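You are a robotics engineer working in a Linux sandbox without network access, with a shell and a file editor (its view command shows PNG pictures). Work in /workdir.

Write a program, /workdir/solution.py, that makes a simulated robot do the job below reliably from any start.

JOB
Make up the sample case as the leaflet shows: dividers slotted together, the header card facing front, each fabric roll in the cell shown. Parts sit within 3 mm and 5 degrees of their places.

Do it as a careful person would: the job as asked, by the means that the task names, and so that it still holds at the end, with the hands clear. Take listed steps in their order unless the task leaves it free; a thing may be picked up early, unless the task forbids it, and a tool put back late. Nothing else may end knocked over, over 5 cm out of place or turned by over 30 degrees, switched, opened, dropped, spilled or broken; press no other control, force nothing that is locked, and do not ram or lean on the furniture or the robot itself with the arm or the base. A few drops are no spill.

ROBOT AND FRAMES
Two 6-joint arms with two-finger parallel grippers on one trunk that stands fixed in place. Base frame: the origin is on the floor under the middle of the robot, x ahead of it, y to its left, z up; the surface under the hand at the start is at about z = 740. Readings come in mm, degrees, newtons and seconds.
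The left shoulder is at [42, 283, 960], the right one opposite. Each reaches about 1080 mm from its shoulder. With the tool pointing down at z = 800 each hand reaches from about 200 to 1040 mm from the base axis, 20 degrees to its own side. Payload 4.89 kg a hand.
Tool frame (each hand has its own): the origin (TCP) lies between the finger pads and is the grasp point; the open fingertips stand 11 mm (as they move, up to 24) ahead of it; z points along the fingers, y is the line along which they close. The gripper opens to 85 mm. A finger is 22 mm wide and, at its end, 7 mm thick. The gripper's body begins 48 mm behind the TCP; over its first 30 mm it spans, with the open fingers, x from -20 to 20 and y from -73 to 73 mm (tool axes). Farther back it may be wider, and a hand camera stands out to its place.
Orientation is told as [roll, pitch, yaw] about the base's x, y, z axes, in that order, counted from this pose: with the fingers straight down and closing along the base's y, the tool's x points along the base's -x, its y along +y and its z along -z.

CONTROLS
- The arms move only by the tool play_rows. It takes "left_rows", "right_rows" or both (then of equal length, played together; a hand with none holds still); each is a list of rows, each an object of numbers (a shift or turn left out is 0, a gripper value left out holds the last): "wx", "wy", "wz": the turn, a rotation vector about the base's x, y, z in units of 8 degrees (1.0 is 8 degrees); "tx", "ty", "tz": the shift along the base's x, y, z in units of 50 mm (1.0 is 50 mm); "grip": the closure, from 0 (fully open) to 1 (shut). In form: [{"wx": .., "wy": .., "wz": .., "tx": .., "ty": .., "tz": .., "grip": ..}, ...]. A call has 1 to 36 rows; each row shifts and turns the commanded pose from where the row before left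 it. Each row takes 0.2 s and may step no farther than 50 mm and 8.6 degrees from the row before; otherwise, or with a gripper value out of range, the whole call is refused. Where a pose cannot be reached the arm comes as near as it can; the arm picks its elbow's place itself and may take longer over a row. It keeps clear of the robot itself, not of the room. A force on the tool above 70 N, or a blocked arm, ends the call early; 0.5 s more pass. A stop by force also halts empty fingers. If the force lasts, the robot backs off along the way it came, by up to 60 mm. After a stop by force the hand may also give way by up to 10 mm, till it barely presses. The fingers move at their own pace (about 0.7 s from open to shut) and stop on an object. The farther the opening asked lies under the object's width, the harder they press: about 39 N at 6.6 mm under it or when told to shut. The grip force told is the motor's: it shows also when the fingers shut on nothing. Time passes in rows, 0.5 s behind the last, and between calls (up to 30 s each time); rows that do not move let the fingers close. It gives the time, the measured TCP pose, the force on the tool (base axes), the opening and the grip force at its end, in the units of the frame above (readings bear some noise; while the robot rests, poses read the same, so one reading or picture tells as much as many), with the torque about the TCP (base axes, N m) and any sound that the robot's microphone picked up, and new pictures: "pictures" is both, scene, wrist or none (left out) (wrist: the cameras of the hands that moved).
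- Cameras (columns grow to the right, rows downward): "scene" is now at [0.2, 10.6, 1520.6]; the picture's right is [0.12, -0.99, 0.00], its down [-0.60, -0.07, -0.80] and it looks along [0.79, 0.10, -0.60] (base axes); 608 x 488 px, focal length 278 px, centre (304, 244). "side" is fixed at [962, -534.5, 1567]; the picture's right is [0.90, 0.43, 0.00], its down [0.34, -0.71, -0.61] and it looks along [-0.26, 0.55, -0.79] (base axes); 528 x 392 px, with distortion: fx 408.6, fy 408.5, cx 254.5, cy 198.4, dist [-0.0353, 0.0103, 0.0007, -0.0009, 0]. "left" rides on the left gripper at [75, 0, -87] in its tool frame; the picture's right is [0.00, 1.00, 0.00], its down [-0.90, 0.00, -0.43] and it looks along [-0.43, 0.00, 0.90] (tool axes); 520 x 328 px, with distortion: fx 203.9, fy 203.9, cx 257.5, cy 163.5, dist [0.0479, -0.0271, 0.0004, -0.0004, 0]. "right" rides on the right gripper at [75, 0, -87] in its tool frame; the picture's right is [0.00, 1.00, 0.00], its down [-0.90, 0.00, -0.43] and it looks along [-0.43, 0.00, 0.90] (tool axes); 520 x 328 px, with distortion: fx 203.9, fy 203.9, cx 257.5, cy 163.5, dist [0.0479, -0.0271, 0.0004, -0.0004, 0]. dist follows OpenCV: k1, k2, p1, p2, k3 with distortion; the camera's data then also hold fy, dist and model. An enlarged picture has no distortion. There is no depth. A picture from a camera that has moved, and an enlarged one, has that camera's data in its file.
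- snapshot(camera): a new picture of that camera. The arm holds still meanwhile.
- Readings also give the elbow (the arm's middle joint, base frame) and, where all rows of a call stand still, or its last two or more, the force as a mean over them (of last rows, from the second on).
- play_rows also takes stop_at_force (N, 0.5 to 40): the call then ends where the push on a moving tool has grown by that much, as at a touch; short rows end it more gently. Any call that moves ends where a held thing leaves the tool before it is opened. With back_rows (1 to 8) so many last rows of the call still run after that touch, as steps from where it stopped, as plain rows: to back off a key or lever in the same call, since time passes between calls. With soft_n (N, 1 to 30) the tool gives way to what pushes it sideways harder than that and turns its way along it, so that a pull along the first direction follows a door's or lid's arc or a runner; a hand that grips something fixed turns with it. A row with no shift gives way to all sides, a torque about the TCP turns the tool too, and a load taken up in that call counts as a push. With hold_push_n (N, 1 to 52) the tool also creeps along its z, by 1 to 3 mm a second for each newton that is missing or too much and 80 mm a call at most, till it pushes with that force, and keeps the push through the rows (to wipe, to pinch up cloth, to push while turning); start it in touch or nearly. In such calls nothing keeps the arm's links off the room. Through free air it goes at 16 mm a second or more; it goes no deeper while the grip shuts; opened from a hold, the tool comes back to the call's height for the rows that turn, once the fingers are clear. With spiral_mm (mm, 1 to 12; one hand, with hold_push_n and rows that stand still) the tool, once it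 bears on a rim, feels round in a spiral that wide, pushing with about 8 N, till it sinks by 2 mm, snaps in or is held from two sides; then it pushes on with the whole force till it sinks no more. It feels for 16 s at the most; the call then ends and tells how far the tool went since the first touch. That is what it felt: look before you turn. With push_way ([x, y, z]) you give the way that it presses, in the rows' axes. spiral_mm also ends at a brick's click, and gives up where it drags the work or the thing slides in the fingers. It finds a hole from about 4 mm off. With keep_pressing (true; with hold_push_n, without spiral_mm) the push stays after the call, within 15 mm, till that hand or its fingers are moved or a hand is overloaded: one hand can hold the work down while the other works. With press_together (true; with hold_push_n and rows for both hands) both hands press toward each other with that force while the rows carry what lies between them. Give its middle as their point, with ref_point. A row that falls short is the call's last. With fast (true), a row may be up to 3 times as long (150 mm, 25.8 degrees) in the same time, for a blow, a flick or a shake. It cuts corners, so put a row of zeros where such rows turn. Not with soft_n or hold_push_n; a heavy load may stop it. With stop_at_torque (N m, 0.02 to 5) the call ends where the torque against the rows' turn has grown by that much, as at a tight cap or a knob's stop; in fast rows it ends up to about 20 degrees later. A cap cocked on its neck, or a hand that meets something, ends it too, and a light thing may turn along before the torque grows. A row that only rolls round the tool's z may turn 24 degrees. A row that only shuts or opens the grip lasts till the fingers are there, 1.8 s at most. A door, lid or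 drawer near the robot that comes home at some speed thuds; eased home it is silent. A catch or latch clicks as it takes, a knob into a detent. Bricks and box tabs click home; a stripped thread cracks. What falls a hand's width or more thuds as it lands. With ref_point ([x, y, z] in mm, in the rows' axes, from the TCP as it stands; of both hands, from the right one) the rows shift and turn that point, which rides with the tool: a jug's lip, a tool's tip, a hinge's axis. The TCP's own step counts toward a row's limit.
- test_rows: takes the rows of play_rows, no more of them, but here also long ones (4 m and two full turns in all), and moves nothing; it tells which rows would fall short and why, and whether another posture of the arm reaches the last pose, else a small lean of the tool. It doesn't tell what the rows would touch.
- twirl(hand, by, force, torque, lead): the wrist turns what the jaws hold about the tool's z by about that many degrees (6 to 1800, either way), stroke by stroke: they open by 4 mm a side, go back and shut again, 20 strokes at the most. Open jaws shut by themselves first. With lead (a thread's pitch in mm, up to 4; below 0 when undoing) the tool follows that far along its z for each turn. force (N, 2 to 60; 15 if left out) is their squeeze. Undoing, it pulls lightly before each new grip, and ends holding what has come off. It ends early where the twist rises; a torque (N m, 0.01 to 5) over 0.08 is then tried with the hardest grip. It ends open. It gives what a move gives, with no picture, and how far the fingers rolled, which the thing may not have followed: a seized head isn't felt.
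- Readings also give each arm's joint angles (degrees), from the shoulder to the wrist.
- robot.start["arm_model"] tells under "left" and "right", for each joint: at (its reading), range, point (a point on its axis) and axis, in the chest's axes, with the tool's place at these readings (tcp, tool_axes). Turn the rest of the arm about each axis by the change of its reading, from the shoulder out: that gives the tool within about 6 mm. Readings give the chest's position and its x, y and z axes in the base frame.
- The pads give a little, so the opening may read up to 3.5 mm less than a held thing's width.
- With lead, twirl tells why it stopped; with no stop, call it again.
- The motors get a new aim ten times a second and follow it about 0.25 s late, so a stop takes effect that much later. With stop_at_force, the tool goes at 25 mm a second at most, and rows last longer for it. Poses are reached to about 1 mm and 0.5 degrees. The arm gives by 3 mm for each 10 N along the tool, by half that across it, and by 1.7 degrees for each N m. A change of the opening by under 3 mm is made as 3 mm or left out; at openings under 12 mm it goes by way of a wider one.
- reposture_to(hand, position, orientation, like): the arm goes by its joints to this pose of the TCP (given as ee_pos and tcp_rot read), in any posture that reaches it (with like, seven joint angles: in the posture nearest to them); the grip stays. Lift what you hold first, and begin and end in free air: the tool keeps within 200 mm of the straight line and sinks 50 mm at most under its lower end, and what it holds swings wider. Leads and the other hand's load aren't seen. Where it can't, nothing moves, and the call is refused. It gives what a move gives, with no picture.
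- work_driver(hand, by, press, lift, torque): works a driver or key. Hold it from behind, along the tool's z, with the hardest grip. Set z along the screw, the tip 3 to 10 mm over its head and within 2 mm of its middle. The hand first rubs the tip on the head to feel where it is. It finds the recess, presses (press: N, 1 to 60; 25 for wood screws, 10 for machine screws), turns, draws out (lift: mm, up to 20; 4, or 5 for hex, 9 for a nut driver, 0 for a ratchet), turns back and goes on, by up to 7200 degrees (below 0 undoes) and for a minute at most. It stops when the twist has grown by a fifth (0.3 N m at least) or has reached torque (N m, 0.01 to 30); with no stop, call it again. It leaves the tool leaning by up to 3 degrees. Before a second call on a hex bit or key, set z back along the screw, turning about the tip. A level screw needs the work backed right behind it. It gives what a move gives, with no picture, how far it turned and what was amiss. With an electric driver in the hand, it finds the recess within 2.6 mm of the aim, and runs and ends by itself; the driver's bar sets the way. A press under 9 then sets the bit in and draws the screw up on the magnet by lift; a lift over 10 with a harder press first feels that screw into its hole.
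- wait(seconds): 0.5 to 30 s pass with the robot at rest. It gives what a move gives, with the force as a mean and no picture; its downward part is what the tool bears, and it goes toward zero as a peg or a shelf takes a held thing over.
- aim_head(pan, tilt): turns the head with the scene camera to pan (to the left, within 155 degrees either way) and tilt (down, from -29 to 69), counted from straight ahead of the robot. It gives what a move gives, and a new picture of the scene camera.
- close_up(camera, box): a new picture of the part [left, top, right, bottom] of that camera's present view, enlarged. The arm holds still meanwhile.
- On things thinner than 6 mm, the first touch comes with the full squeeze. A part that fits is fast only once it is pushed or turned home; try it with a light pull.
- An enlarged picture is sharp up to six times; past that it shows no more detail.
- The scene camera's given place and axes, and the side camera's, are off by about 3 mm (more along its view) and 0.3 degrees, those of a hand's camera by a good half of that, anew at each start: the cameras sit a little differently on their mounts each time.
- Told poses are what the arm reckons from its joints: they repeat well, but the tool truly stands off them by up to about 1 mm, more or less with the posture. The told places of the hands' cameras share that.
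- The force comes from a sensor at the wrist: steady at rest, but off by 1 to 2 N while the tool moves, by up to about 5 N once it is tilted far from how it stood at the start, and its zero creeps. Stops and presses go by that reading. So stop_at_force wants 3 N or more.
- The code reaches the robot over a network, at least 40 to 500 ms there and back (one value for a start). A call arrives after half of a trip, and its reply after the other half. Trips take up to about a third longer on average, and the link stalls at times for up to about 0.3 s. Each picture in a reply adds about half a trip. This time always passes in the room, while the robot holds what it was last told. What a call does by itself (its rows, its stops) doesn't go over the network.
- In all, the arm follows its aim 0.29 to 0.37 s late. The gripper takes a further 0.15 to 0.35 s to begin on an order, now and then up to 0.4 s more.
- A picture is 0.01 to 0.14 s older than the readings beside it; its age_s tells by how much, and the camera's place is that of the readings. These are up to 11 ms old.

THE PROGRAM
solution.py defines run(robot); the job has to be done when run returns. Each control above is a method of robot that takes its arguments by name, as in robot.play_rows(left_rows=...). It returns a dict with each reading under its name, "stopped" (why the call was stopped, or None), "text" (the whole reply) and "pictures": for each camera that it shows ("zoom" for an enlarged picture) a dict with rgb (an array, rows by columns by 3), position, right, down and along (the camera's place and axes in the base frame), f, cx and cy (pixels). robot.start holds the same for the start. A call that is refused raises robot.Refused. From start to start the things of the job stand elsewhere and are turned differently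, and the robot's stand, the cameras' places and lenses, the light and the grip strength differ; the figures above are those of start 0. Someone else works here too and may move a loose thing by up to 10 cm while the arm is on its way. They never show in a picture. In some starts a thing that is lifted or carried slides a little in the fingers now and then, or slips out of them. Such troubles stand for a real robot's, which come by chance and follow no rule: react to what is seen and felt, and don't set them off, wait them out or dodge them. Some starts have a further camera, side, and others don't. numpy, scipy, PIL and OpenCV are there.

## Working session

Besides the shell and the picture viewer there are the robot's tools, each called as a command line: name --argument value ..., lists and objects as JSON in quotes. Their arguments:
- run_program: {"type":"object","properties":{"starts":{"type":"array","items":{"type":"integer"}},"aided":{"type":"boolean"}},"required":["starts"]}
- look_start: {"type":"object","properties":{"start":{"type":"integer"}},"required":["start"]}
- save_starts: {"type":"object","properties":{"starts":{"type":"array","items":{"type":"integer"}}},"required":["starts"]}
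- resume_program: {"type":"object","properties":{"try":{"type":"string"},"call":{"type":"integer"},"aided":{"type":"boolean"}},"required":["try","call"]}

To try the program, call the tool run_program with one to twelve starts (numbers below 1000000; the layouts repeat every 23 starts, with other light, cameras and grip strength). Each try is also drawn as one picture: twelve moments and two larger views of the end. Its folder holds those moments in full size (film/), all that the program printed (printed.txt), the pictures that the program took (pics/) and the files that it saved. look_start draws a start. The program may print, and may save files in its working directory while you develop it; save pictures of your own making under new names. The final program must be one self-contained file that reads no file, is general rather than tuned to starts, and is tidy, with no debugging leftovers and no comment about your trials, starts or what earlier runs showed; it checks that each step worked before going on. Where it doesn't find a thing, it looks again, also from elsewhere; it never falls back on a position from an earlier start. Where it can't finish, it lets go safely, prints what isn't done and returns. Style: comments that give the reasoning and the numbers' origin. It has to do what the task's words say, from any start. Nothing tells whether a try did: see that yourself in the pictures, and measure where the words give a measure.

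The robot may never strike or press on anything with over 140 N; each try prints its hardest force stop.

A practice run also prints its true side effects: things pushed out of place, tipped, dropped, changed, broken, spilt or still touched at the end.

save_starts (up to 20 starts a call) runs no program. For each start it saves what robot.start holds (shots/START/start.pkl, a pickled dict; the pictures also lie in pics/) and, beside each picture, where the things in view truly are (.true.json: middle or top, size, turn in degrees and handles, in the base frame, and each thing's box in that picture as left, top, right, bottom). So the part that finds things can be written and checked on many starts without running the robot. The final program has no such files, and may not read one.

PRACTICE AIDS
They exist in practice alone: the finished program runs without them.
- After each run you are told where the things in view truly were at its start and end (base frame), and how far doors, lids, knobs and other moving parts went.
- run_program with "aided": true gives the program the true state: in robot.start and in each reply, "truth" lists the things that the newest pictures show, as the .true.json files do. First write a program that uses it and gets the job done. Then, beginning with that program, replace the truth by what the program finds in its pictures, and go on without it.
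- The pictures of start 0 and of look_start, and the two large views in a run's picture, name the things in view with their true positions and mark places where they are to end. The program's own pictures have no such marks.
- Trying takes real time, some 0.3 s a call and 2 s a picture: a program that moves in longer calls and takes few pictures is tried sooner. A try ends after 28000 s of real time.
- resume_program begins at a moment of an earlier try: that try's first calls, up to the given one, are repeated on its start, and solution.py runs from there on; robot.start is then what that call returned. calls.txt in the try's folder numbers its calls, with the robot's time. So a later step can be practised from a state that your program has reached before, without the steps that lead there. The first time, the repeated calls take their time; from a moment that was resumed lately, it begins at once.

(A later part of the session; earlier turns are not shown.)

View /workdir/v/a.png

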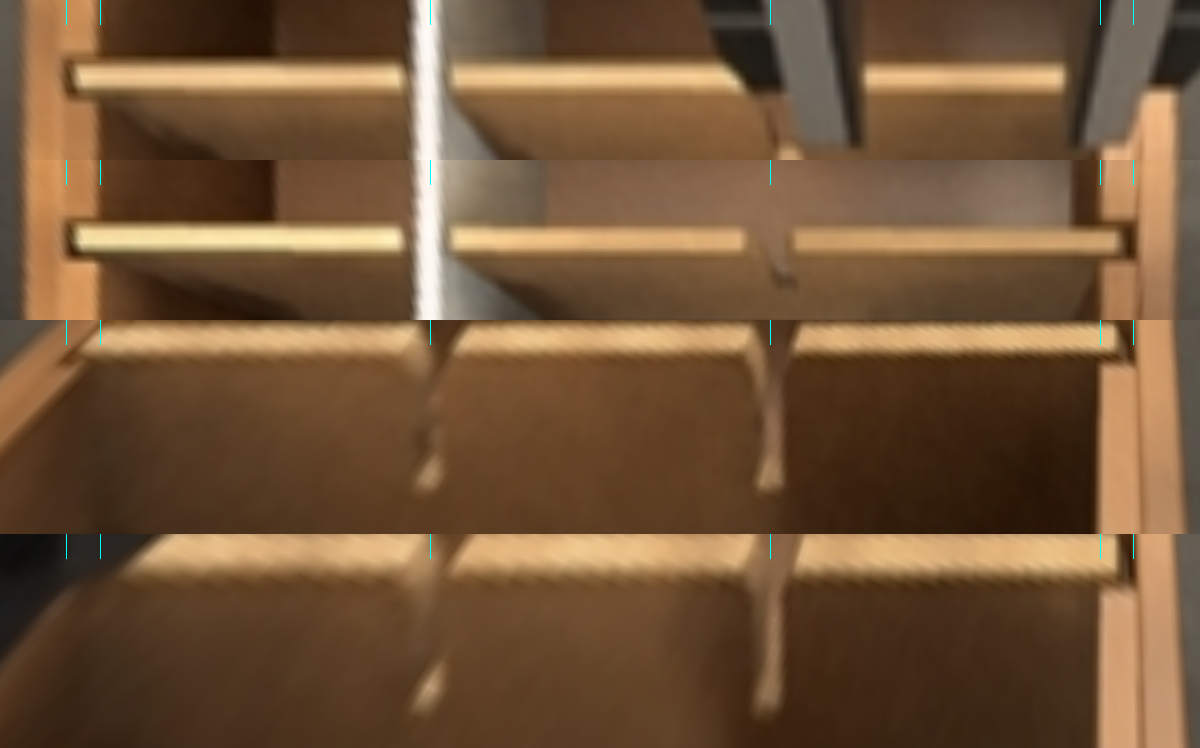

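```bash
cd /workdir; ls; wc -l src/*; cat build.sh; cat src/10_head.py src/20_view.py
```

```text
base0.py
build.sh
cat.py
dv.py
ed.py
lib.py
mont.py
pics
runs
shots
show_truth.py
solution.py
src
src_v1
start0
t_block.py
t_cal.py
t_case.py
t_fall.py
t_leaf.py
t_leaf0.py
t_leaf1.py
t_plan.py
t_r4.py
t_x.py
tools.py
v
x_card.py
x_dbg.py
x_drop.py
x_parts.py
x_sab.py
  179 src/10_head.py
  247 src/20_view.py
   66 src/30_case.py
   91 src/35_block.py
  137 src/40_rolls.py
   56 src/45_leaflet.py
  199 src/50_arm.py
  178 src/60_plan.py
  729 src/70_job.py
 1882 total
#!/bin/bash
cd /workdir; cat src/[0-9]*.py > lib.py; cp lib.py solution.py
for f in "$@"; do cat $f >> solution.py; done
python3 -c "import ast;ast.parse(open('solution.py').read())"
"""Make up the sample case as its leaflet shows.

The leaflet's order is kept: the two long dividers, then the header card and the
two cross dividers, then the nine fabric rolls.  The left hand first draws the
case round and into the reach of both arms and then does the flat parts; the
right hand does the rolls.  Everything is found afresh in pictures, by fitting
the edges of its known shape, right before it is touched, and looked at again
afterwards.  Lengths are in mm, angles in degrees, forces in N.
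"""
import functools
import itertools

import cv2
import numpy as np
from scipy import ndimage
from scipy.optimize import least_squares, linear_sum_assignment
from scipy.spatial.transform import Rotation

UP = np.array([0.0, 0.0, 1.0])
TABLE = 740.0                      # the top's height, as the task gives it

# The case, measured in enlarged pictures.  Its own x runs from the name plate
# (front) to the card's slot (back), its y to the left; z is the base frame's.
FLOOR, RIM, LIP = TABLE + 7.0, TABLE + 47.5, TABLE + 59.0
CASE_X, CASE_Y = 85.0, 86.0        # half the outer length and width
INNER_FRONT, INNER_BACK, INNER_Y = -74.0, 64.0, 75.0
SLOT_FRONT, CARD_X, SLOT_BACK, SLOT_Y = 75.0, 77.0, 79.0, 61.0
LONG_X = (18.5, -28.5)             # the grooves of the long dividers
CROSS_Y = (25.5, -25.5)            # and of the cross dividers
MOUTH, GROOVE_DEPTH = 6.4, 5.0     # a groove flares to this width at the rim
CELL_X, CELL_Y = (42.0, -5.0, -52.0), (51.0, 0.0, -51.0)

# The slotted block that the flat parts come in.  Its own x runs across the
# slots toward the card, whose print faces the dividers.
BLOCK_X, BLOCK_Y, BLOCK_TOP, SLOT_FLOOR = 100.0, 50.0, TABLE + 20.0, TABLE + 8.0
THICK = 3.0                        # every flat part
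SIZE = {'long': (159.0, 40.0), 'cross': (147.0, 40.0), 'card': (120.0, 125.0)}
RACKED = (('long', -80.0), ('long', -40.0), ('cross', 0.0), ('cross', 40.0), ('card', 80.0))
CARD_LEAN = -6.0                   # the card's top hangs over by its play in the slot

ROLL_R, ROLL_H = 20.0, 70.0
BAND, BAND_R = (26.6, 43.4), 20.5  # the paper band's edges, from a roll's end, and its radius

# The leaflet is an A3 sheet on a leaning stand.  DISCS are the middles of the
# nine discs of its plan "from above", row by row from the card's end.
SHEET, SHEET_LEAN, DISC_R = (420.0, 297.0), 30.0, 12.0
DISCS = np.array([(135.0 + 31.0 * j, 62.0 + 28.7 * i) for i in (1, 0, -1) for j in (-1, 0, 1)])


class Trouble(Exception):
    """A step did not work out."""


# ---------------------------------------------------------------- geometry

def turn(axis, degrees):
    c, s = np.cos(np.radians(degrees)), np.sin(np.radians(degrees))
    return np.array({'x': [[1, 0, 0], [0, c, -s], [0, s, c]], 'y': [[c, 0, s], [0, 1, 0], [-s, 0, c]],
                     'z': [[c, -s, 0], [s, c, 0], [0, 0, 1]]}[axis])


def wrap(degrees, period=360.0):
    return (degrees + period / 2) % period - period / 2


def unit(v):
    return v / np.maximum(np.linalg.norm(v, axis=-1, keepdims=True), 1e-9)


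def heading(v):
    return float(np.degrees(np.arctan2(v[1], v[0])))


def way(degrees):
    return turn('z', degrees)[:, 0]


def origin_of(pose):
    """A thing on the table has the pose (x, y, yaw).  A fourth number, if
    given, is how much higher than expected a camera sees it."""
    return np.array([pose[0], pose[1], pose[3] if len(pose) > 3 else 0.0])


def placed(pose, points):
    """A thing's own points, in the base frame."""
    return np.asarray(points, float) @ turn('z', pose[2]).T + origin_of(pose)


def within(pose, points):
    """The inverse of placed."""
    return (np.asarray(points, float) - origin_of(pose)) @ turn('z', pose[2])


class Box:
    """An oriented box, for lines of sight and for clearances."""

    def __init__(self, low, high, origin=(0.0, 0.0, 0.0), axes=np.eye(3)):
        low, high = np.minimum(low, high).astype(float), np.maximum(low, high).astype(float)
        self.axes, self.half = axes, (high - low) / 2
        self.middle = np.asarray(origin, float) + axes @ ((high + low) / 2)

    @classmethod
    def at(cls, pose, low, high):
        return cls(low, high, origin_of(pose), turn('z', pose[2]))

    def distance(self, points):
        d = np.abs((points - self.middle) @ self.axes) - self.half
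        return np.linalg.norm(np.maximum(d, 0), axis=-1) + np.minimum(d.max(-1), 0)

    def hides(self, eye, points, margin):
        start = (eye - self.middle) @ self.axes
        ray = (points - eye) @ self.axes + 1e-9
        a, b = (-self.half - margin - start) / ray, (self.half + margin - start) / ray
        enter, leave = np.minimum(a, b).max(-1), np.maximum(a, b).min(-1)
        return (enter < leave) & (enter < 1) & (leave > 0)

    def skin(self, step):
        ticks = [np.linspace(-h, h, int(2 * h / step) + 2) for h in self.half]
        p = np.stack(np.meshgrid(*ticks), -1).reshape(-1, 3)
        return p[(np.abs(p) > self.half - 1e-6).any(1)] @ self.axes.T + self.middle


class Roll:
    """A fabric roll, for lines of sight and for clearances."""

    def __init__(self, middle, axis=UP):
        self.middle, self.axis = np.asarray(middle, float), axis
        self.top = self.middle + ROLL_H / 2 * axis
        self.tilt = float(np.degrees(np.arccos(np.clip(axis[2], -1, 1))))

    @classmethod
    def standing(cls, xy, foot=TABLE):
        return cls((xy[0], xy[1], foot + ROLL_H / 2))

    def split(self, vectors):
        along = vectors @ self.axis
        return along, vectors - np.multiply.outer(along, self.axis)

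    def distance(self, points):
        along, across = self.split(points - self.middle)
        d = np.stack([np.linalg.norm(across, axis=-1) - ROLL_R, np.abs(along) - ROLL_H / 2], -1)
        return np.linalg.norm(np.maximum(d, 0), axis=-1) + np.minimum(d.max(-1), 0)

    def hides(self, eye, points, margin):
        (start, start_across), (ray, ray_across) = self.split(eye - self.middle), self.split(points - eye)
        a, b = (-ROLL_H / 2 - margin - start) / (ray + 1e-9), (ROLL_H / 2 + margin - start) / (ray + 1e-9)
        enter, leave = np.maximum(np.minimum(a, b), 0), np.minimum(np.maximum(a, b), 1)
        t = np.clip(-ray_across @ start_across / ((ray_across ** 2).sum(-1) + 1e-9), enter, leave)
        return (enter < leave) & (np.linalg.norm(start_across + t[..., None] * ray_across, axis=-1) < ROLL_R + margin)

    def skin(self, step):
        across = np.linalg.svd(self.axis[None])[2][1:]
        angles = np.arange(0.0, 2 * np.pi, step / ROLL_R)
        ring = ROLL_R * np.column_stack([np.cos(angles), np.sin(angles)]) @ across
        heights = np.linspace(-ROLL_H / 2, ROLL_H / 2, int(ROLL_H / step) + 2)
        return (self.middle + ring + heights[:, None, None] * self.axis).reshape(-1, 3)


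def fingertip(gap):
    """How far the tips stand ahead of the TCP: they swing on 57.5 mm links,
    from 11 mm when open to 24 mm when shut."""
    return float(np.sqrt(57.5 ** 2 - (gap / 2 - 5.5) ** 2) - 33.0)


def hand_boxes(gap, origin=(0.0, 0.0, 0.0), axes=np.eye(3)):
    """The gripper's outline, measured in one hand's pictures of the other."""
    y, tip, elbow = gap / 2, fingertip(gap), 62.0 + 0.13 * gap
    finger = [((-11, y, tip - 38), (11, y + 7, tip)),                       # pad
              ((-7, y + 7, tip - 40), (7, y + 12.5, tip - 6)),              # its backing
              ((-14, y, tip - 58), (14, y + 29, tip - 39)),                 # knuckle
              ((-18, min(y, 12), -85), (18, y + 14, tip - 56)),             # inner link
              ((-10, y + 14, tip - 72), (10, (y + 29 + elbow) / 2, tip - 58)),
              ((-10, y + 14, -95), (10, elbow, tip - 72))]                  # outer link
    parts = finger + [((a[0], -a[1], a[2]), (b[0], -b[1], b[2])) for a, b in finger]
    parts += [((-20, -42, -95), (20, 42, -48)), ((-38, -38, -240), (38, 38, -92)),
              ((-58, -20, -122), (-35, 20, -80)), ((38, -10, -126), (70, 10, -100)),
              ((68, -14, -116), (97, 14, -80))]                             # camera
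    return [Box(a, b, origin, axes) for a, b in parts]


# ---------------------------------------------------------------- pictures

def tint_distance(a, b):
    """How unlike two colours are, however brightly each is lit."""
    ratios = np.log(a + 12.0) - np.log(b + 12.0)
    return np.linalg.norm(ratios - ratios.mean(-1, keepdims=True), axis=-1)


class View:
    """A picture with its camera.  `mount` corrects the camera's told place
    (three shifts in mm, three turns in degrees, along its own axes), and
    `blockers` are things that are known to stand in the line of sight."""

    def __init__(self, picture, mount=np.zeros(6), blockers=(), mat=None):
        self.rgb = np.asarray(picture['rgb'], np.float32)
        self.height, self.width = self.rgb.shape[:2]
        self.told_eye = np.array(picture['position'], float)
        self.told_axes = np.array([picture[k] for k in ('right', 'down', 'along')], float)
        self.f = np.array([picture['f'], picture.get('fy', picture['f'])], float)
        self.centre = np.array([picture['cx'], picture['cy']], float) - 0.5
        self.dist = picture.get('dist')
        self.blockers, self.mat = list(blockers), mat
        self.remount(mount)

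    def remount(self, mount):
        self.eye = self.told_eye + mount[:3] @ self.told_axes
        self.axes = Rotation.from_rotvec(mount[3:], degrees=True).as_matrix() @ self.told_axes

    def project(self, points):
        d = (np.asarray(points, float) - self.eye) @ self.axes.T
        xy = d[..., :2] / np.maximum(d[..., 2:], 1.0)
        if self.dist is not None:
            k1, k2, p1, p2, k3 = self.dist
            x, y = xy[..., 0], xy[..., 1]
            r2 = np.minimum(x * x + y * y, 2.5)     # the lens model ends at the picture's corner
            g = 1 + r2 * (k1 + r2 * (k2 + r2 * k3))
            xy = np.stack([x * g + 2 * p1 * x * y + p2 * (r2 + 2 * x * x),
                           y * g + p1 * (r2 + 2 * y * y) + 2 * p2 * x * y], -1)
        return xy * self.f + self.centre

    def mm_per_pixel(self, points):
        return (np.asarray(points, float) - self.eye) @ self.axes[2] / self.f[0]

    def shows(self, points, border=2.0, margin=2.0):
        points = np.asarray(points, float)
        flat = points.reshape(-1, 3)
        px = self.project(flat)
        seen = (px > border).all(1) & (px < [self.width - 1 - border, self.height - 1 - border]).all(1)
        for thing in self.blockers:
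            seen[seen] = ~thing.hides(self.eye, flat[seen], margin)
        return seen.reshape(points.shape[:-1])

    def pixels(self, px, image=None):
        image = self.rgb if image is None else image
        grid = np.clip(px, -9, 9999).reshape(len(px), -1, 2).astype(np.float32)
        values = cv2.remap(image, grid, None, cv2.INTER_LINEAR, borderMode=cv2.BORDER_REPLICATE)
        return values.reshape(px.shape[:-1] + image.shape[2:])

    def colours(self, points):
        return self.pixels(self.project(points))

    def mat_colour(self):
        """The commonest colour on the table is the grey mat's: it shows the
        camera's colour cast and brightness."""
        image, seen = Plan((800.0, 0.0), 350.0, 5.0).draw(self, TABLE)
        pixels = image[seen & (tint_distance(image, np.zeros(3)) < 0.22)]
        return np.median(pixels, 0) if len(pixels) > 30 else np.full(3, 90.0)

    def balanced(self, rgb):
        """Colours as a camera would show them that sees the mat as a grey of 90."""
        self.mat = self.mat_colour() if self.mat is None else self.mat
        return rgb / self.mat * 90

    def silhouette(self, things):
        mask = np.zeros((self.height, self.width), np.uint8)
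        for thing in things:
            corners = np.round(16 * self.project(thing.skin(12.0)).clip(-3000, 3000)).astype(np.int32)
            cv2.fillConvexPoly(mask, cv2.convexHull(corners), 1, shift=4)
        return mask > 0


class Plan:
    """A square of the table's plan, onto which pictures are redrawn at a given
    height: what lies at that height then shows in its true shape and place."""

    def __init__(self, middle, half, step):
        self.step = step
        ticks = np.arange(-half, half + step / 2, step)
        self.xy = np.stack(np.meshgrid(middle[0] + ticks, middle[1] + ticks), -1)

    def at(self, z):
        return np.dstack([self.xy, np.full(self.xy.shape[:2], z)])

    def draw(self, view, z):
        points = self.at(z)
        coarser = self.step / max(float(view.mm_per_pixel(points[len(points) // 2, len(points) // 2])), 0.05)
        image = cv2.GaussianBlur(view.rgb, (0, 0), float(np.clip(0.4 * coarser, 0.3, 4.0)))
        return view.pixels(view.project(points), image), view.shows(points)

    def slopes(self, view, z):
        """The direction in which the red channel rises (wood and card are
        brighter in it than the mat), with strong edges counting no more than
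        fair ones."""
        image, seen = self.draw(view, z)
        red = np.log(image[..., 0] + 20)
        g = np.dstack([cv2.Sobel(red, cv2.CV_32F, 1, 0), cv2.Sobel(red, cv2.CV_32F, 0, 1)]) / 8
        g /= np.sqrt((g ** 2).sum(-1, keepdims=True) + 0.05 ** 2)
        return g * seen[..., None]

    def peaks(self, score, count, apart):
        """Row and column of the best local maxima, the best first."""
        tops = np.argwhere(score == ndimage.maximum_filter(score, int(apart / self.step) | 1))
        return tops[np.argsort(-score[tops[:, 0], tops[:, 1]])[:count]]


def stamp(offsets, values):
    """A correlation kernel that holds `values` at these offsets (in pixels)."""
    n = int(np.abs(offsets).max()) + 2
    kernel = np.zeros((2 * n + 1, 2 * n + 1), np.float32)
    low = np.floor(offsets + n).astype(int)
    for corner in ((0, 0), (0, 1), (1, 0), (1, 1)):
        share = np.prod(1 - np.abs(offsets + n - low - corner), axis=1)
        np.add.at(kernel, (low[:, 1] + corner[1], low[:, 0] + corner[0]), share * values)
    return kernel


def correlate(image, kernel):
    return cv2.filter2D(np.ascontiguousarray(image, np.float32), -1, kernel, borderType=cv2.BORDER_CONSTANT)


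class Edges:
    """Short pieces of a thing's edges: each has a point, the edge's direction
    and the direction across it toward the brighter (or the thing's own) side."""

    def __init__(self, points=np.zeros((0, 3)), along=np.zeros((0, 3)), inward=np.zeros((0, 3))):
        self.points, self.along, self.inward = points, along, inward

    @classmethod
    def line(cls, a, b, inward, step=4.0):
        a, b = np.array(a, float), np.array(b, float)
        n = max(1, int(round(np.linalg.norm(b - a) / step)))
        points = a + (np.arange(n)[:, None] + 0.5) / n * (b - a)
        return cls(points, np.tile(unit(b - a), (n, 1)), np.tile(np.array(inward, float), (n, 1)))

    def __add__(self, other):
        return Edges(*[np.vstack(pair) for pair in zip(self.arrays(), other.arrays())])

    def __getitem__(self, which):
        return Edges(*[a[which] for a in self.arrays()])

    def __len__(self):
        return len(self.points)

    def arrays(self):
        return self.points, self.along, self.inward

    def moved(self, origin, axes):
        return Edges(self.points @ axes.T + origin, self.along @ axes.T, self.inward @ axes.T)

    def at(self, pose):
        return self.moved(origin_of(pose), turn('z', pose[2]))


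def search(view, edges, middle, half, yaws, step=2.0, count=4):
    """The likeliest poses, within `half` of `middle`, of a thing on the table
    whose upper faces have these level edges."""
    size = np.linalg.norm(edges.points[:, :2], axis=1).max()
    plan = Plan(middle, half + size, step)
    levels = np.unique(edges.points[:, 2])
    slopes = [plan.slopes(view, z) for z in levels]
    scores = []
    for yaw in yaws:
        turned, score = edges.at((0.0, 0.0, yaw)), 0.0
        for z, g in zip(levels, slopes):
            part = turned[edges.points[:, 2] == z]
            for k in (0, 1):
                score = score + correlate(g[..., k], stamp(part.points[:, :2] / step, part.inward[:, k]))
        scores.append(score / len(edges))
    best, which = np.max(scores, 0), np.argmax(scores, 0)
    best[np.abs(plan.xy - middle[:2]).max(-1) > half] = -1
    return [np.append(plan.xy[i, j], yaws[which[i, j]]) for i, j in plan.peaks(best, count, 16.0)]


def rising_red(profiles):
    """How clearly each profile steps up in red toward its inward end."""
    red = profiles[..., 0]
    return np.gradient(red, axis=1) / (red.max(1, keepdims=True) + 20)


def trace(view, edges, reach, response=rising_red, width=1.5, floor=0.01):
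    """Look across each edge piece, up to `reach` mm either way, for the real
    edge.  Gives the pixels found, the normals there, which pieces were in view
    and which of them showed an edge."""
    px = view.project(edges.points)
    tangent = view.project(edges.points + 0.5 * width * edges.along) - px
    normal = unit(tangent) @ np.array([[0.0, 1.0], [-1.0, 0.0]])
    normal *= np.where(((view.project(edges.points + 0.5 * edges.inward) - px) * normal).sum(1) < 0, -1, 1)[:, None]
    span = np.maximum(reach / np.maximum(view.mm_per_pixel(edges.points), 0.02), 1.5)
    n = int(np.ceil(np.percentile(span, 90))) + 3
    t = np.arange(-n, n + 0.25, 0.5)
    grid = (px[:, None, None] + t[None, :, None, None] * normal[:, None, None]
            + np.linspace(-2, 2, 5)[None, None, :, None] * tangent[:, None, None])
    profiles = ndimage.gaussian_filter1d(view.pixels(grid).mean(2), 1.6, axis=1, mode='nearest')
    r = 2 * response(profiles)
    crest = np.zeros(r.shape, bool)
    crest[:, 1:-1] = (r[:, 1:-1] >= r[:, :-2]) & (r[:, 1:-1] > r[:, 2:])
    near = 1 - 0.5 * (t / span[:, None]) ** 2       # of two like edges, the nearer one
    k = np.clip(np.argmax(np.where(crest & (np.abs(t) <= span[:, None]), r * near, -1), 1), 1, len(t) - 2)
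    i = np.arange(len(k))
    a, b, c = r[i, k - 1], r[i, k], r[i, k + 1]
    offset = t[k] + 0.25 * (a - c) / np.minimum(a - 2 * b + c, -1e-9)
    seen = view.shows(edges.points, border=4.0)
    found = seen & crest[i, k] & (np.abs(t[k]) <= span) & (b > floor)
    return px + np.where(found, offset, 0.0)[:, None] * normal, normal, seen, found


class Fit:
    """Moves a model's parameters until its edges lie on those of the picture.
    `spread` is how far each may stray from its guess where the picture does not
    tell.  `support` is the share of the edges in view that were then found in
    their place, and `error` is each parameter's standard error."""

    def __init__(self, view, model, guess, spread, reaches=(4.0, 2.5, 1.5), **tracing):
        guess, spread = np.array(guess, float), np.array(spread, float)
        self.value = guess
        for reach in reaches:
            edges = model(self.value)
            px, normal, seen, found = trace(view, edges, reach, **tracing)
            mm = view.mm_per_pixel(edges.points)
            noise = np.maximum(0.1 * reach, 0.4 * mm)

            def misses(value):
                return ((view.project(model(value).points) - px) * normal).sum(1) * mm / noise * found

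            def cost(value):
                m = misses(value)
                return np.append(np.sign(m) * np.sqrt(np.log1p(m * m)), (value - guess) / spread)

            self.value = least_squares(cost, self.value, method='lm', x_scale=spread, max_nfev=120).x
        self.seen, self.good = seen, found & (np.abs(misses(self.value)) < 2.5)
        self.support = self.good.sum() / max(seen.sum(), 1)
        self.pixels, self.normals = px, normal
        slope = np.array([(misses(self.value + 0.01 * d) - misses(self.value))[self.good] / 0.01
                          for d in np.eye(len(guess))])
        self.error = np.sqrt(np.diag(np.linalg.inv(slope @ slope.T + np.diag(spread ** -2.0))))
```

```bash
cd /workdir; cat src/50_arm.py src/60_plan.py
```

```text
# ---------------------------------------------------------------- the arms

# From robot.start['arm_model']: the first joints' axes, upper arm plus forearm,
# how far the wrist stands beside them, and the last two links.
SHOULDER = {'left': np.array([60.0, 420.0, 960.0]), 'right': np.array([60.0, -420.0, 960.0])}
ARM_LENGTH, WRIST_ASIDE, WRIST_LINK, TOOL_LENGTH = 817.0, 134.0, 100.0, 242.0
WRIST_RANGE = 165.0                # the last joint turns 175 degrees either way
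# Here neither arm stands between the head and the table.
PARKED = {'left': (430.0, 480.0, 1060.0), 'right': (430.0, -520.0, 1060.0)}


def tool_pose(position, yaw, lean=0.0):
    """A hand's pose is x, y, z, roll, pitch, yaw as the robot tells them.  With
    a lean the fingers point forward along `yaw`, and still close level."""
    return np.array([*position, 0.0, -lean, yaw])


def tool_axes(pose):
    return turn('z', pose[5]) @ turn('y', pose[4]) @ turn('x', pose[3]) @ np.diag([-1.0, 1.0, -1.0])


def shifted(pose, shift):
    return pose + np.append(shift, np.zeros(3))


def pitched(pose, point, degrees):
    """The pose, turned about the level line through `point` along which the fingers close."""
    spin = turn('z', pose[5]) @ turn('y', degrees) @ turn('z', -pose[5])
    return np.append(point + spin @ (pose[:3] - point), pose[3:] + (0.0, degrees, 0.0))


def arm_plane(side, wrist):
    """The heading (in radians) of the upright plane in which an arm bends."""
    aside = np.arcsin(WRIST_ASIDE / np.maximum(np.hypot(wrist[..., 0], wrist[..., 1]), WRIST_ASIDE))
    return np.arctan2(wrist[..., 1], wrist[..., 0]) + (aside if side == 'left' else -aside)


def slack(side, positions, pointing=-UP):
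    """How much of the arm's length is to spare with the TCP at these places."""
    wrist = positions - TOOL_LENGTH * pointing - SHOULDER[side]
    plane = arm_plane(side, wrist)
    normal = np.stack([-np.sin(plane), np.cos(plane), 0 * plane], -1)
    end = wrist - WRIST_LINK * unit(np.cross(pointing, normal))
    return ARM_LENGTH - np.sqrt((end ** 2).sum(-1) - (end * normal).sum(-1) ** 2)


def reaches(side, pose, spare=5.0):
    pointing = tool_axes(pose)[:, 2]
    plane = np.degrees(arm_plane(side, pose[:3] - TOOL_LENGTH * pointing - SHOULDER[side]))
    return slack(side, pose[:3], pointing) >= spare and abs(pose[5] - plane) <= WRIST_RANGE


def drawn_in(side, pose, spare=3.0):
    """The pose, drawn toward the shoulder as far as is needed to reach it."""
    for _ in range(3):
        missing = max(spare - slack(side, pose[:3], tool_axes(pose)[:, 2]), 0.0)
        pose = shifted(pose, missing * unit((SHOULDER[side] - pose[:3]) * (1, 1, 0)))
    return pose


def between(a, b, step, degrees=8.0):
    """Evenly spaced poses after a, up to b."""
    n = int(max(np.linalg.norm((b - a)[:3]) / step, np.linalg.norm((b - a)[3:]) / degrees)) + 1
    return [a + (b - a) * k / n for k in range(1, n + 1)]


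@functools.lru_cache(None)
def hand_skin(gap, step):
    points = np.vstack([box.skin(step) for box in hand_boxes(gap)])
    return points[points[:, 2] > -135]             # the rest stays above everything


def clearance(pose, points, things):
    """The least distance from points that ride with the tool to these things."""
    points = points @ tool_axes(pose).T + pose[:3]
    points = points[points[:, 2] < points[:, 2].min() + 170]
    return min([points[:, 2].min() - TABLE] + [thing.distance(points).min() for thing in things])


def zoom(robot, camera, whole, point, radius):
    """An enlarged picture round a point; `whole` is the camera's present view."""
    size = np.array([whole.width, whole.height], float)
    ring = whole.project(point + radius * np.vstack([whole.axes[:2], -whole.axes[:2]]))
    half = size * np.clip((np.ptp(ring, axis=0) / size).max() / 2, 1 / 12, 0.5)
    low = np.clip((ring.min(0) + ring.max(0)) / 2 - half, 0, size - 2 * half)
    return robot.close_up(camera=camera, box=[float(v) for v in (*low, *(low + 2 * half))])['pictures']['zoom']


class Arm:
    def __init__(self, robot, side):
        self.robot, self.side = robot, side
        self.read(robot.start)
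        self.aim = self.pose.copy()                # the commanded pose, which the rows start from
        self.mount = np.zeros(6)
        self.calibrated = False
        self.held = 0.0                            # the width of what the fingers hold
        self.load = np.zeros((0, 3))               # and its outline, in the tool's frame
        self.lens = robot.start['pictures'][side]
        self.mat = View(self.lens).mat_colour()
        self.camera = {k: (np.array(self.lens[k]) - (self.pose[:3] if k == 'position' else 0)) @ tool_axes(self.pose)
                       for k in ('position', 'right', 'down', 'along')}

    def read(self, reply):
        def reading(name):
            return np.array(reply[f'{self.side}_{name}'], float)

        self.t, self.text = reply['t'], reply['text']
        self.pose = np.append(reading('ee_pos'), reading('tcp_rot'))
        joints = reading('joint angles')
        # The first and the last joint tell which full turn the yaw is in.
        rough = (joints[6] - joints[0]) * (1 if self.side == 'left' else -1)
        self.pose[5] = rough + wrap(self.pose[5] - rough)
        self.gap, self.force, self.torque = float(reading('finger_gap')), reading('ft_force'), reading('wrist_torque')

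    def play(self, poses, gap=None, **options):
        """One row for each pose.  Gives why the robot stopped early, if it did."""
        for first in range(0, len(poses), 36):
            rows = []
            for pose in poses[first:first + 36]:
                spin = Rotation.from_matrix(tool_axes(pose) @ tool_axes(self.aim).T).as_rotvec(degrees=True)
                row = dict(zip(('tx', 'ty', 'tz', 'wx', 'wy', 'wz'), [*(pose - self.aim)[:3] / 50, *spin / 8]))
                if gap is not None:
                    row['grip'] = 1 - gap / 85
                rows.append({k: float(v) for k, v in row.items()})
                self.aim = pose
            reply = self.robot.play_rows(**{f'{self.side}_rows': rows}, **options)
            self.read(reply)
            if reply['stopped']:
                self.aim = self.pose.copy()
            if gap is None and self.held and (self.gap < self.held / 2 or 'left the tool' in (reply['stopped'] or '')):
                self.held = 0.0
                say('DROP', self.side, self.pose, 'from', self.taken, reply['t'] - self.taken_at, reply['stopped'], reply.get('sound'))
                raise Trouble(f'the {self.side} hand lost what it held')
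            if reply['stopped']:
                return reply['stopped']
        self.short = np.linalg.norm((self.aim - self.pose)[:3])
        # The joints stick, so the tool may rest this far from its aim, but no farther.
        play = np.array([1.0, 1.0, 1.0, 0.6, 0.6, 0.6])
        self.aim = self.pose + np.clip(self.aim - self.pose, -play, play)
        return None

    def move(self, *goals, step=40.0, gap=None):
        """Through free air, by way of these poses."""
        corners = [self.aim] + list(goals)
        poses = [drawn_in(self.side, p) for a, b in zip(corners, corners[1:]) for p in between(a, b, step)]
        stopped = self.play(poses, gap)
        if stopped or self.short > 8:
            say('SHORT', self.side, self.pose, poses[-1], self.text[-500:])
            raise Trouble(f'the {self.side} hand did not get there: {stopped or "it fell short"}')

    def settle(self, goal):
        """The joints stick within a millimetre of their aim, so aim past the goal
        by what is still missing."""
        for _ in range(4):
            miss = goal - self.pose
            if np.abs(miss[:2]).max() < 0.35 and np.abs(miss[3:]).max() < 0.3:
                break
            self.move(self.aim + miss * (1, 1, 0, 1, 1, 1))

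    def feel_to(self, goal, force=5.0, step=4.0):
        """Slowly to `goal`, ending at a touch.  Gives how far above it the tool then is."""
        self.play(between(self.aim, goal, step), stop_at_force=force)
        return float(self.pose[2] - goal[2])

    def feel(self, shift, force=5.0, step=4.0):
        return self.feel_to(shifted(self.aim, shift), force, step)

    def open(self, gap):
        self.held = 0.0
        self.play([self.aim], gap)

    def close(self, thing, width, opening):
        """Takes hold of a thing this wide, or else opens again."""
        self.play([self.aim], 0.0)
        if abs(self.gap - width) > 1.5 + 0.05 * width:
            gap = self.gap
            self.open(opening)
            raise Trouble(f'the {self.side} fingers closed to {gap:.0f} mm, not {width:.0f}')
        self.held, self.load = width, (thing.skin(10.0) - self.pose[:3]) @ tool_axes(self.pose)
        self.taken, self.taken_at = self.pose[:3], self.t

    def predicted_view(self):
        axes = tool_axes(self.pose)
        return View({**self.lens, **{k: axes @ v + (self.pose[:3] if k == 'position' else 0)
                                     for k, v in self.camera.items()}})

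    def look(self, point=None, radius=None, blockers=()):
        """The hand camera's picture: enlarged round a point, or else whole."""
        if point is None:
            picture = self.robot.snapshot(camera=self.side)['pictures'][self.side]
        else:
            picture = zoom(self.robot, self.side, self.predicted_view(), point, radius)
        return View(picture, self.mount, self.outline() + list(blockers), self.mat)

    def outline(self):
        """What of the hand can be in its own camera's way."""
        return hand_boxes(self.gap, self.pose[:3], tool_axes(self.pose))[:-2]


# ---------------------------------------------------------------- planning

# Where the flat parts go in the case: kind, x, y, and the hand's yaw against the
# case's.  The hand's camera then looks along the part, from the right or the front.
SEATS = (('long', LONG_X[0], 0.0, 90.0), ('long', LONG_X[1], 0.0, 90.0),
         ('card', CARD_X, 0.0, 90.0),
         ('cross', CELL_X[1], CROSS_Y[0], 0.0), ('cross', CELL_X[1], CROSS_Y[1], 0.0))
# The slot that each is taken from.  The card leaves the block before the cross
# dividers, as it stands where the gripper has to be for them.
TAKEN_FROM = (0, 1, 4, 3, 2)
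PART_DEPTH = 16.0                  # of the fingertips under a flat part's top
CARD_TILT = -25.0                  # a lean toward the left shoulder adds 50 mm of reach

# The cells, numbered like DISCS, are filled away from the card and from the left.
# A hand that leans in from the front right then has no roll under it.
CELLS = np.array([(x, y, 0.0) for x in CELL_X for y in CELL_Y])
FILL_ORDER = (0, 1, 3, 2, 4, 6, 5, 7, 8)
ROLL_DEPTH = 15.0                  # of the fingertips under a roll's top
LEANS = (28.0, 34.0, 14.0, 0.0)    # more would bring the camera down onto other rolls
# A fallen roll takes other leans too.  Held crosswise it can only be laid down again.
CROSSWISE = 90.0
ALL_LEANS = LEANS + (45.0, -14.0, -28.0, -45.0)
PICK_GAP, RELEASE_GAP = 52.0, 46.0
# There is room for the fingers in the corners of a cell.
CELL_YAWS = (40.0, 45.0, 50.0, -40.0, -45.0, -50.0, 135.0, -135.0)

# The middles of the front and side walls, and the hand's yaw to pinch each.
WALLS = ((-79.5, 0.0, 90.0), (CELL_X[1], 80.5, 0.0), (CELL_X[1], -80.5, 0.0))
WALL_GAP = 30.0


def tip_pose(tip, yaw, lean, gap):
    """The hand's pose that has the fingertips at `tip`."""
    pose = tool_pose(tip, yaw, lean)
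    return shifted(pose, -fingertip(gap) * tool_axes(pose)[:, 2])


def part_grip(kind, top, yaw):
    """The hand's pose on a flat part whose top's middle is `top`."""
    return tip_pose(top - PART_DEPTH * UP, yaw, CARD_TILT if kind == 'card' else 0.0, THICK)


def seat_edges(seat):
    """The edges of a flat part's top when it is in place, in the case's frame."""
    kind, x, y, yaw = seat
    return top_edges(kind, 0.0, FLOOR + SIZE[kind][1]).at((x, y, yaw - 90))


def seat_box(case, seat):
    kind, x, y, yaw = seat
    length, height = SIZE[kind]
    return Box((-length / 2, -THICK / 2, FLOOR), (length / 2, THICK / 2, FLOOR + height),
               placed(case, (x, y, 0.0)), turn('z', case[2] + yaw))


def roll_grip(top, yaw, lean):
    """The hand's pose on a standing roll whose top's middle is `top`."""
    if lean == CROSSWISE:
        return tip_pose(top - ROLL_H / 2 * UP + 7.0 * way(yaw), yaw, lean, 2 * ROLL_R)
    return tip_pose(top - ROLL_DEPTH * UP - 1.5 * way(yaw), yaw, lean, 2 * ROLL_R)


def roomiest(side, poses, gap, things, enough=8.0):
    """Of these poses, the one in reach with most room round the hand on its way
    down, and that room.  The first with `enough` room will do."""
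    best = (-99.0, None)
    for pose in poses:
        if reaches(side, shifted(pose, 40 * UP), 4.0):
            near = [thing for thing in things if thing.distance(pose[:3]) < 190]
            room = min(clearance(shifted(pose, up * UP), hand_skin(gap, 4.0), near) for up in (0, 40))
            if room > best[0] + 0.5:
                best = (room, pose)
            if room >= enough:
                break
    return best


def free_grips(side, roll, lean):
    """Grips on a roll with which the hand leans so once the roll is upright.  One
    that stands can be taken from all sides, best from the shoulder's.  One that has
    fallen is taken across its width with the fingers closing level."""
    outward, top = heading(roll.middle - SHOULDER[side]), roll.middle + ROLL_H / 2 * UP
    if not roll.tilt:
        return [roll_grip(top, outward + 10.0 * k, lean) for k in sorted(range(-12, 13), key=abs)]
    grips = [pitched(roll_grip(top, outward + wrap(heading(sign * end.axis) - outward), lean), end.middle, sign * end.tilt)
             for end in (roll, Roll(roll.middle, -roll.axis)) for sign in (1, -1)]
    # At a greater lean the wrist would come down among the things on the table.
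    return [grip for grip in grips if abs(grip[4]) <= 52]


def block_pull(block, slots):
    """How far the block has to come along its own x to bring these parts in reach."""
    for pull in np.arange(0.0, 250.0, 5.0):
        if all(reaches('left', part_grip(RACKED[slot][0], placed(block, racked_top(slot) + (-pull, 0.0, 35.0)),
                                         block[2] + 90), 8.0) for slot in slots):
            return pull
    raise Trouble('the block is out of reach')


def case_slack(xy, yaw):
    """The least slack of either arm in the work on a case that stands so: it is
    least above the parts and the cells at the back."""
    poses = [('left', part_grip(kind, np.array([x, y, LIP + SIZE[kind][1] + 10]), turned))
             for kind, x, y, turned in SEATS]
    poses += [('right', roll_grip(cell + (FLOOR + 2 * ROLL_H + 10) * UP, 40.0, LEANS[0])) for cell in CELLS[:3]]
    ground = np.concatenate([xy, 0 * xy[..., :1]], -1)
    return np.min([slack(side, ground + placed((0, 0, yaw), pose[:3]), turn('z', yaw) @ tool_axes(pose)[:, 2])
                   for side, pose in poses], 0)


def rectangle_distance(points, low, high):
    middle, half = (np.array(high) + low) / 2, (np.array(high) - low) / 2
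    d = np.abs(points - middle) - half
    return np.hypot(*np.maximum(d, 0).T).T + np.minimum(d.max(-1), 0)


def outline(pose, low, high):
    """Points, 12 mm apart, along the sides of a rectangle in a thing's plan."""
    corners = np.array([low, (low[0], high[1]), high, (high[0], low[1]), low], float)
    sides = [np.linspace(a, b, int(np.linalg.norm(b - a) / 12) + 1, endpoint=False)
             for a, b in zip(corners, corners[1:])]
    return np.vstack(sides) @ turn('z', pose[2])[:2, :2].T + pose[:2]


def wall_grip(case, wall, lean):
    return tip_pose(placed(case, (*wall[:2], RIM - PART_DEPTH)), case[2] + wall[2], lean, CASE_Y - INNER_Y)


def drag_room(xy, yaw, marks, wall=(0.0, 0.0)):
    """How far each of `marks` (points in the plan) is from a case at xy and yaw,
    or from the finger that stands outside this wall of it."""
    local = (marks - xy[..., None, :]) @ turn('z', yaw)[:2, :2]
    return np.minimum(rectangle_distance(local, (-CASE_X, -CASE_Y), (CASE_X, CASE_Y)),
                      np.linalg.norm(local - 1.2 * np.array(wall[:2]), axis=-1) - 12)


def case_routes(case, fixed, rolls, edge, side, lean):
    """Ways for an arm to drag the case to where it faces the robot within both arms'
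    reach, the cheapest first, each as (wall, poses of the case).  It has to keep off
    the points `fixed` and behind the table's front edge; rolls are only costly
    to run into, as they can be set aside.  The search runs over a lattice of
    poses, 8 mm by 8 mm by 6 degrees (which moves a wall's middle by 8 mm too),
    and a step costs more the closer it comes to something."""
    ticks, never = 8.0 * np.arange(-25, 26), 1e6
    xy = np.stack(np.meshgrid(case[0] + ticks, case[1] + ticks, indexing='ij'), -1)
    span = 36 if abs(wrap(case[2])) > 45 else 10
    yaws = wrap(case[2]) + 6.0 * np.arange(-span, span + 1)
    start, routes = (span, 25, 25), []
    askew = np.abs(wrap(yaws) - 5)[:, None, None]
    ready = np.array([case_slack(xy, yaw) >= 12 for yaw in yaws]) & (askew <= 25)
    inside = np.array([xy[..., 0] - np.abs(way(yaw)[:2]) @ (CASE_X, CASE_Y) - edge + 10 for yaw in yaws])
    lengths = np.linalg.norm(np.indices((3, 3, 3)) - 1, axis=0)
    for wall in WALLS:
        grips = [wall_grip((0.0, 0.0, yaw), wall, lean) for yaw in yaws]
        spare = np.array([slack(side, np.dstack([xy, 0 * xy[..., 0]]) + grip[:3], tool_axes(grip)[:, 2])
                          for grip in grips])
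        if spare[start] < 8:
            continue
        free = np.minimum(inside, [drag_room(xy, yaw, fixed, wall).min(-1) for yaw in yaws])
        room = np.minimum(free, [drag_room(xy, yaw, rolls, wall).min(-1, initial=99) - ROLL_R for yaw in yaws])
        toll = np.where((free >= min(free[start], 6)) & (spare >= 3), (np.clip(22 - room, 0, 22) / 6) ** 2, never)
        cost, before = np.full(toll.shape, never), None
        cost[start] = 0.0
        while before is None or (cost < before - 0.01).any():
            before = cost
            cost = np.minimum(cost, ndimage.grey_erosion(cost, structure=-lengths, mode='nearest') + toll)
        # Of the goals, those are better that stand square and have room all round.
        total = np.where(ready & (free > 10), cost + 0.3 * np.clip(35 - room, 0, 35) + 0.1 * askew, never)
        for goal in np.argwhere((total == ndimage.minimum_filter(total, 5)) & (total < never)):
            cells = [goal]
            while cost[tuple(cells[-1])] > 0:
                around = np.clip(cells[-1] + np.argwhere(lengths > 0) - 1, 0, np.array(cost.shape) - 1)
                around = around[cost[tuple(around.T)] < cost[tuple(cells[-1])]]
                cells.append(around[np.argmin(cost[tuple(around.T)] + np.linalg.norm(around - cells[-1], axis=1))])
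            routes.append((total[tuple(goal)], wall, np.array([(*xy[i, j], yaws[k]) for k, i, j in cells[::-1]])))
    return [route[1:] for route in sorted(routes, key=lambda route: route[0])]
```

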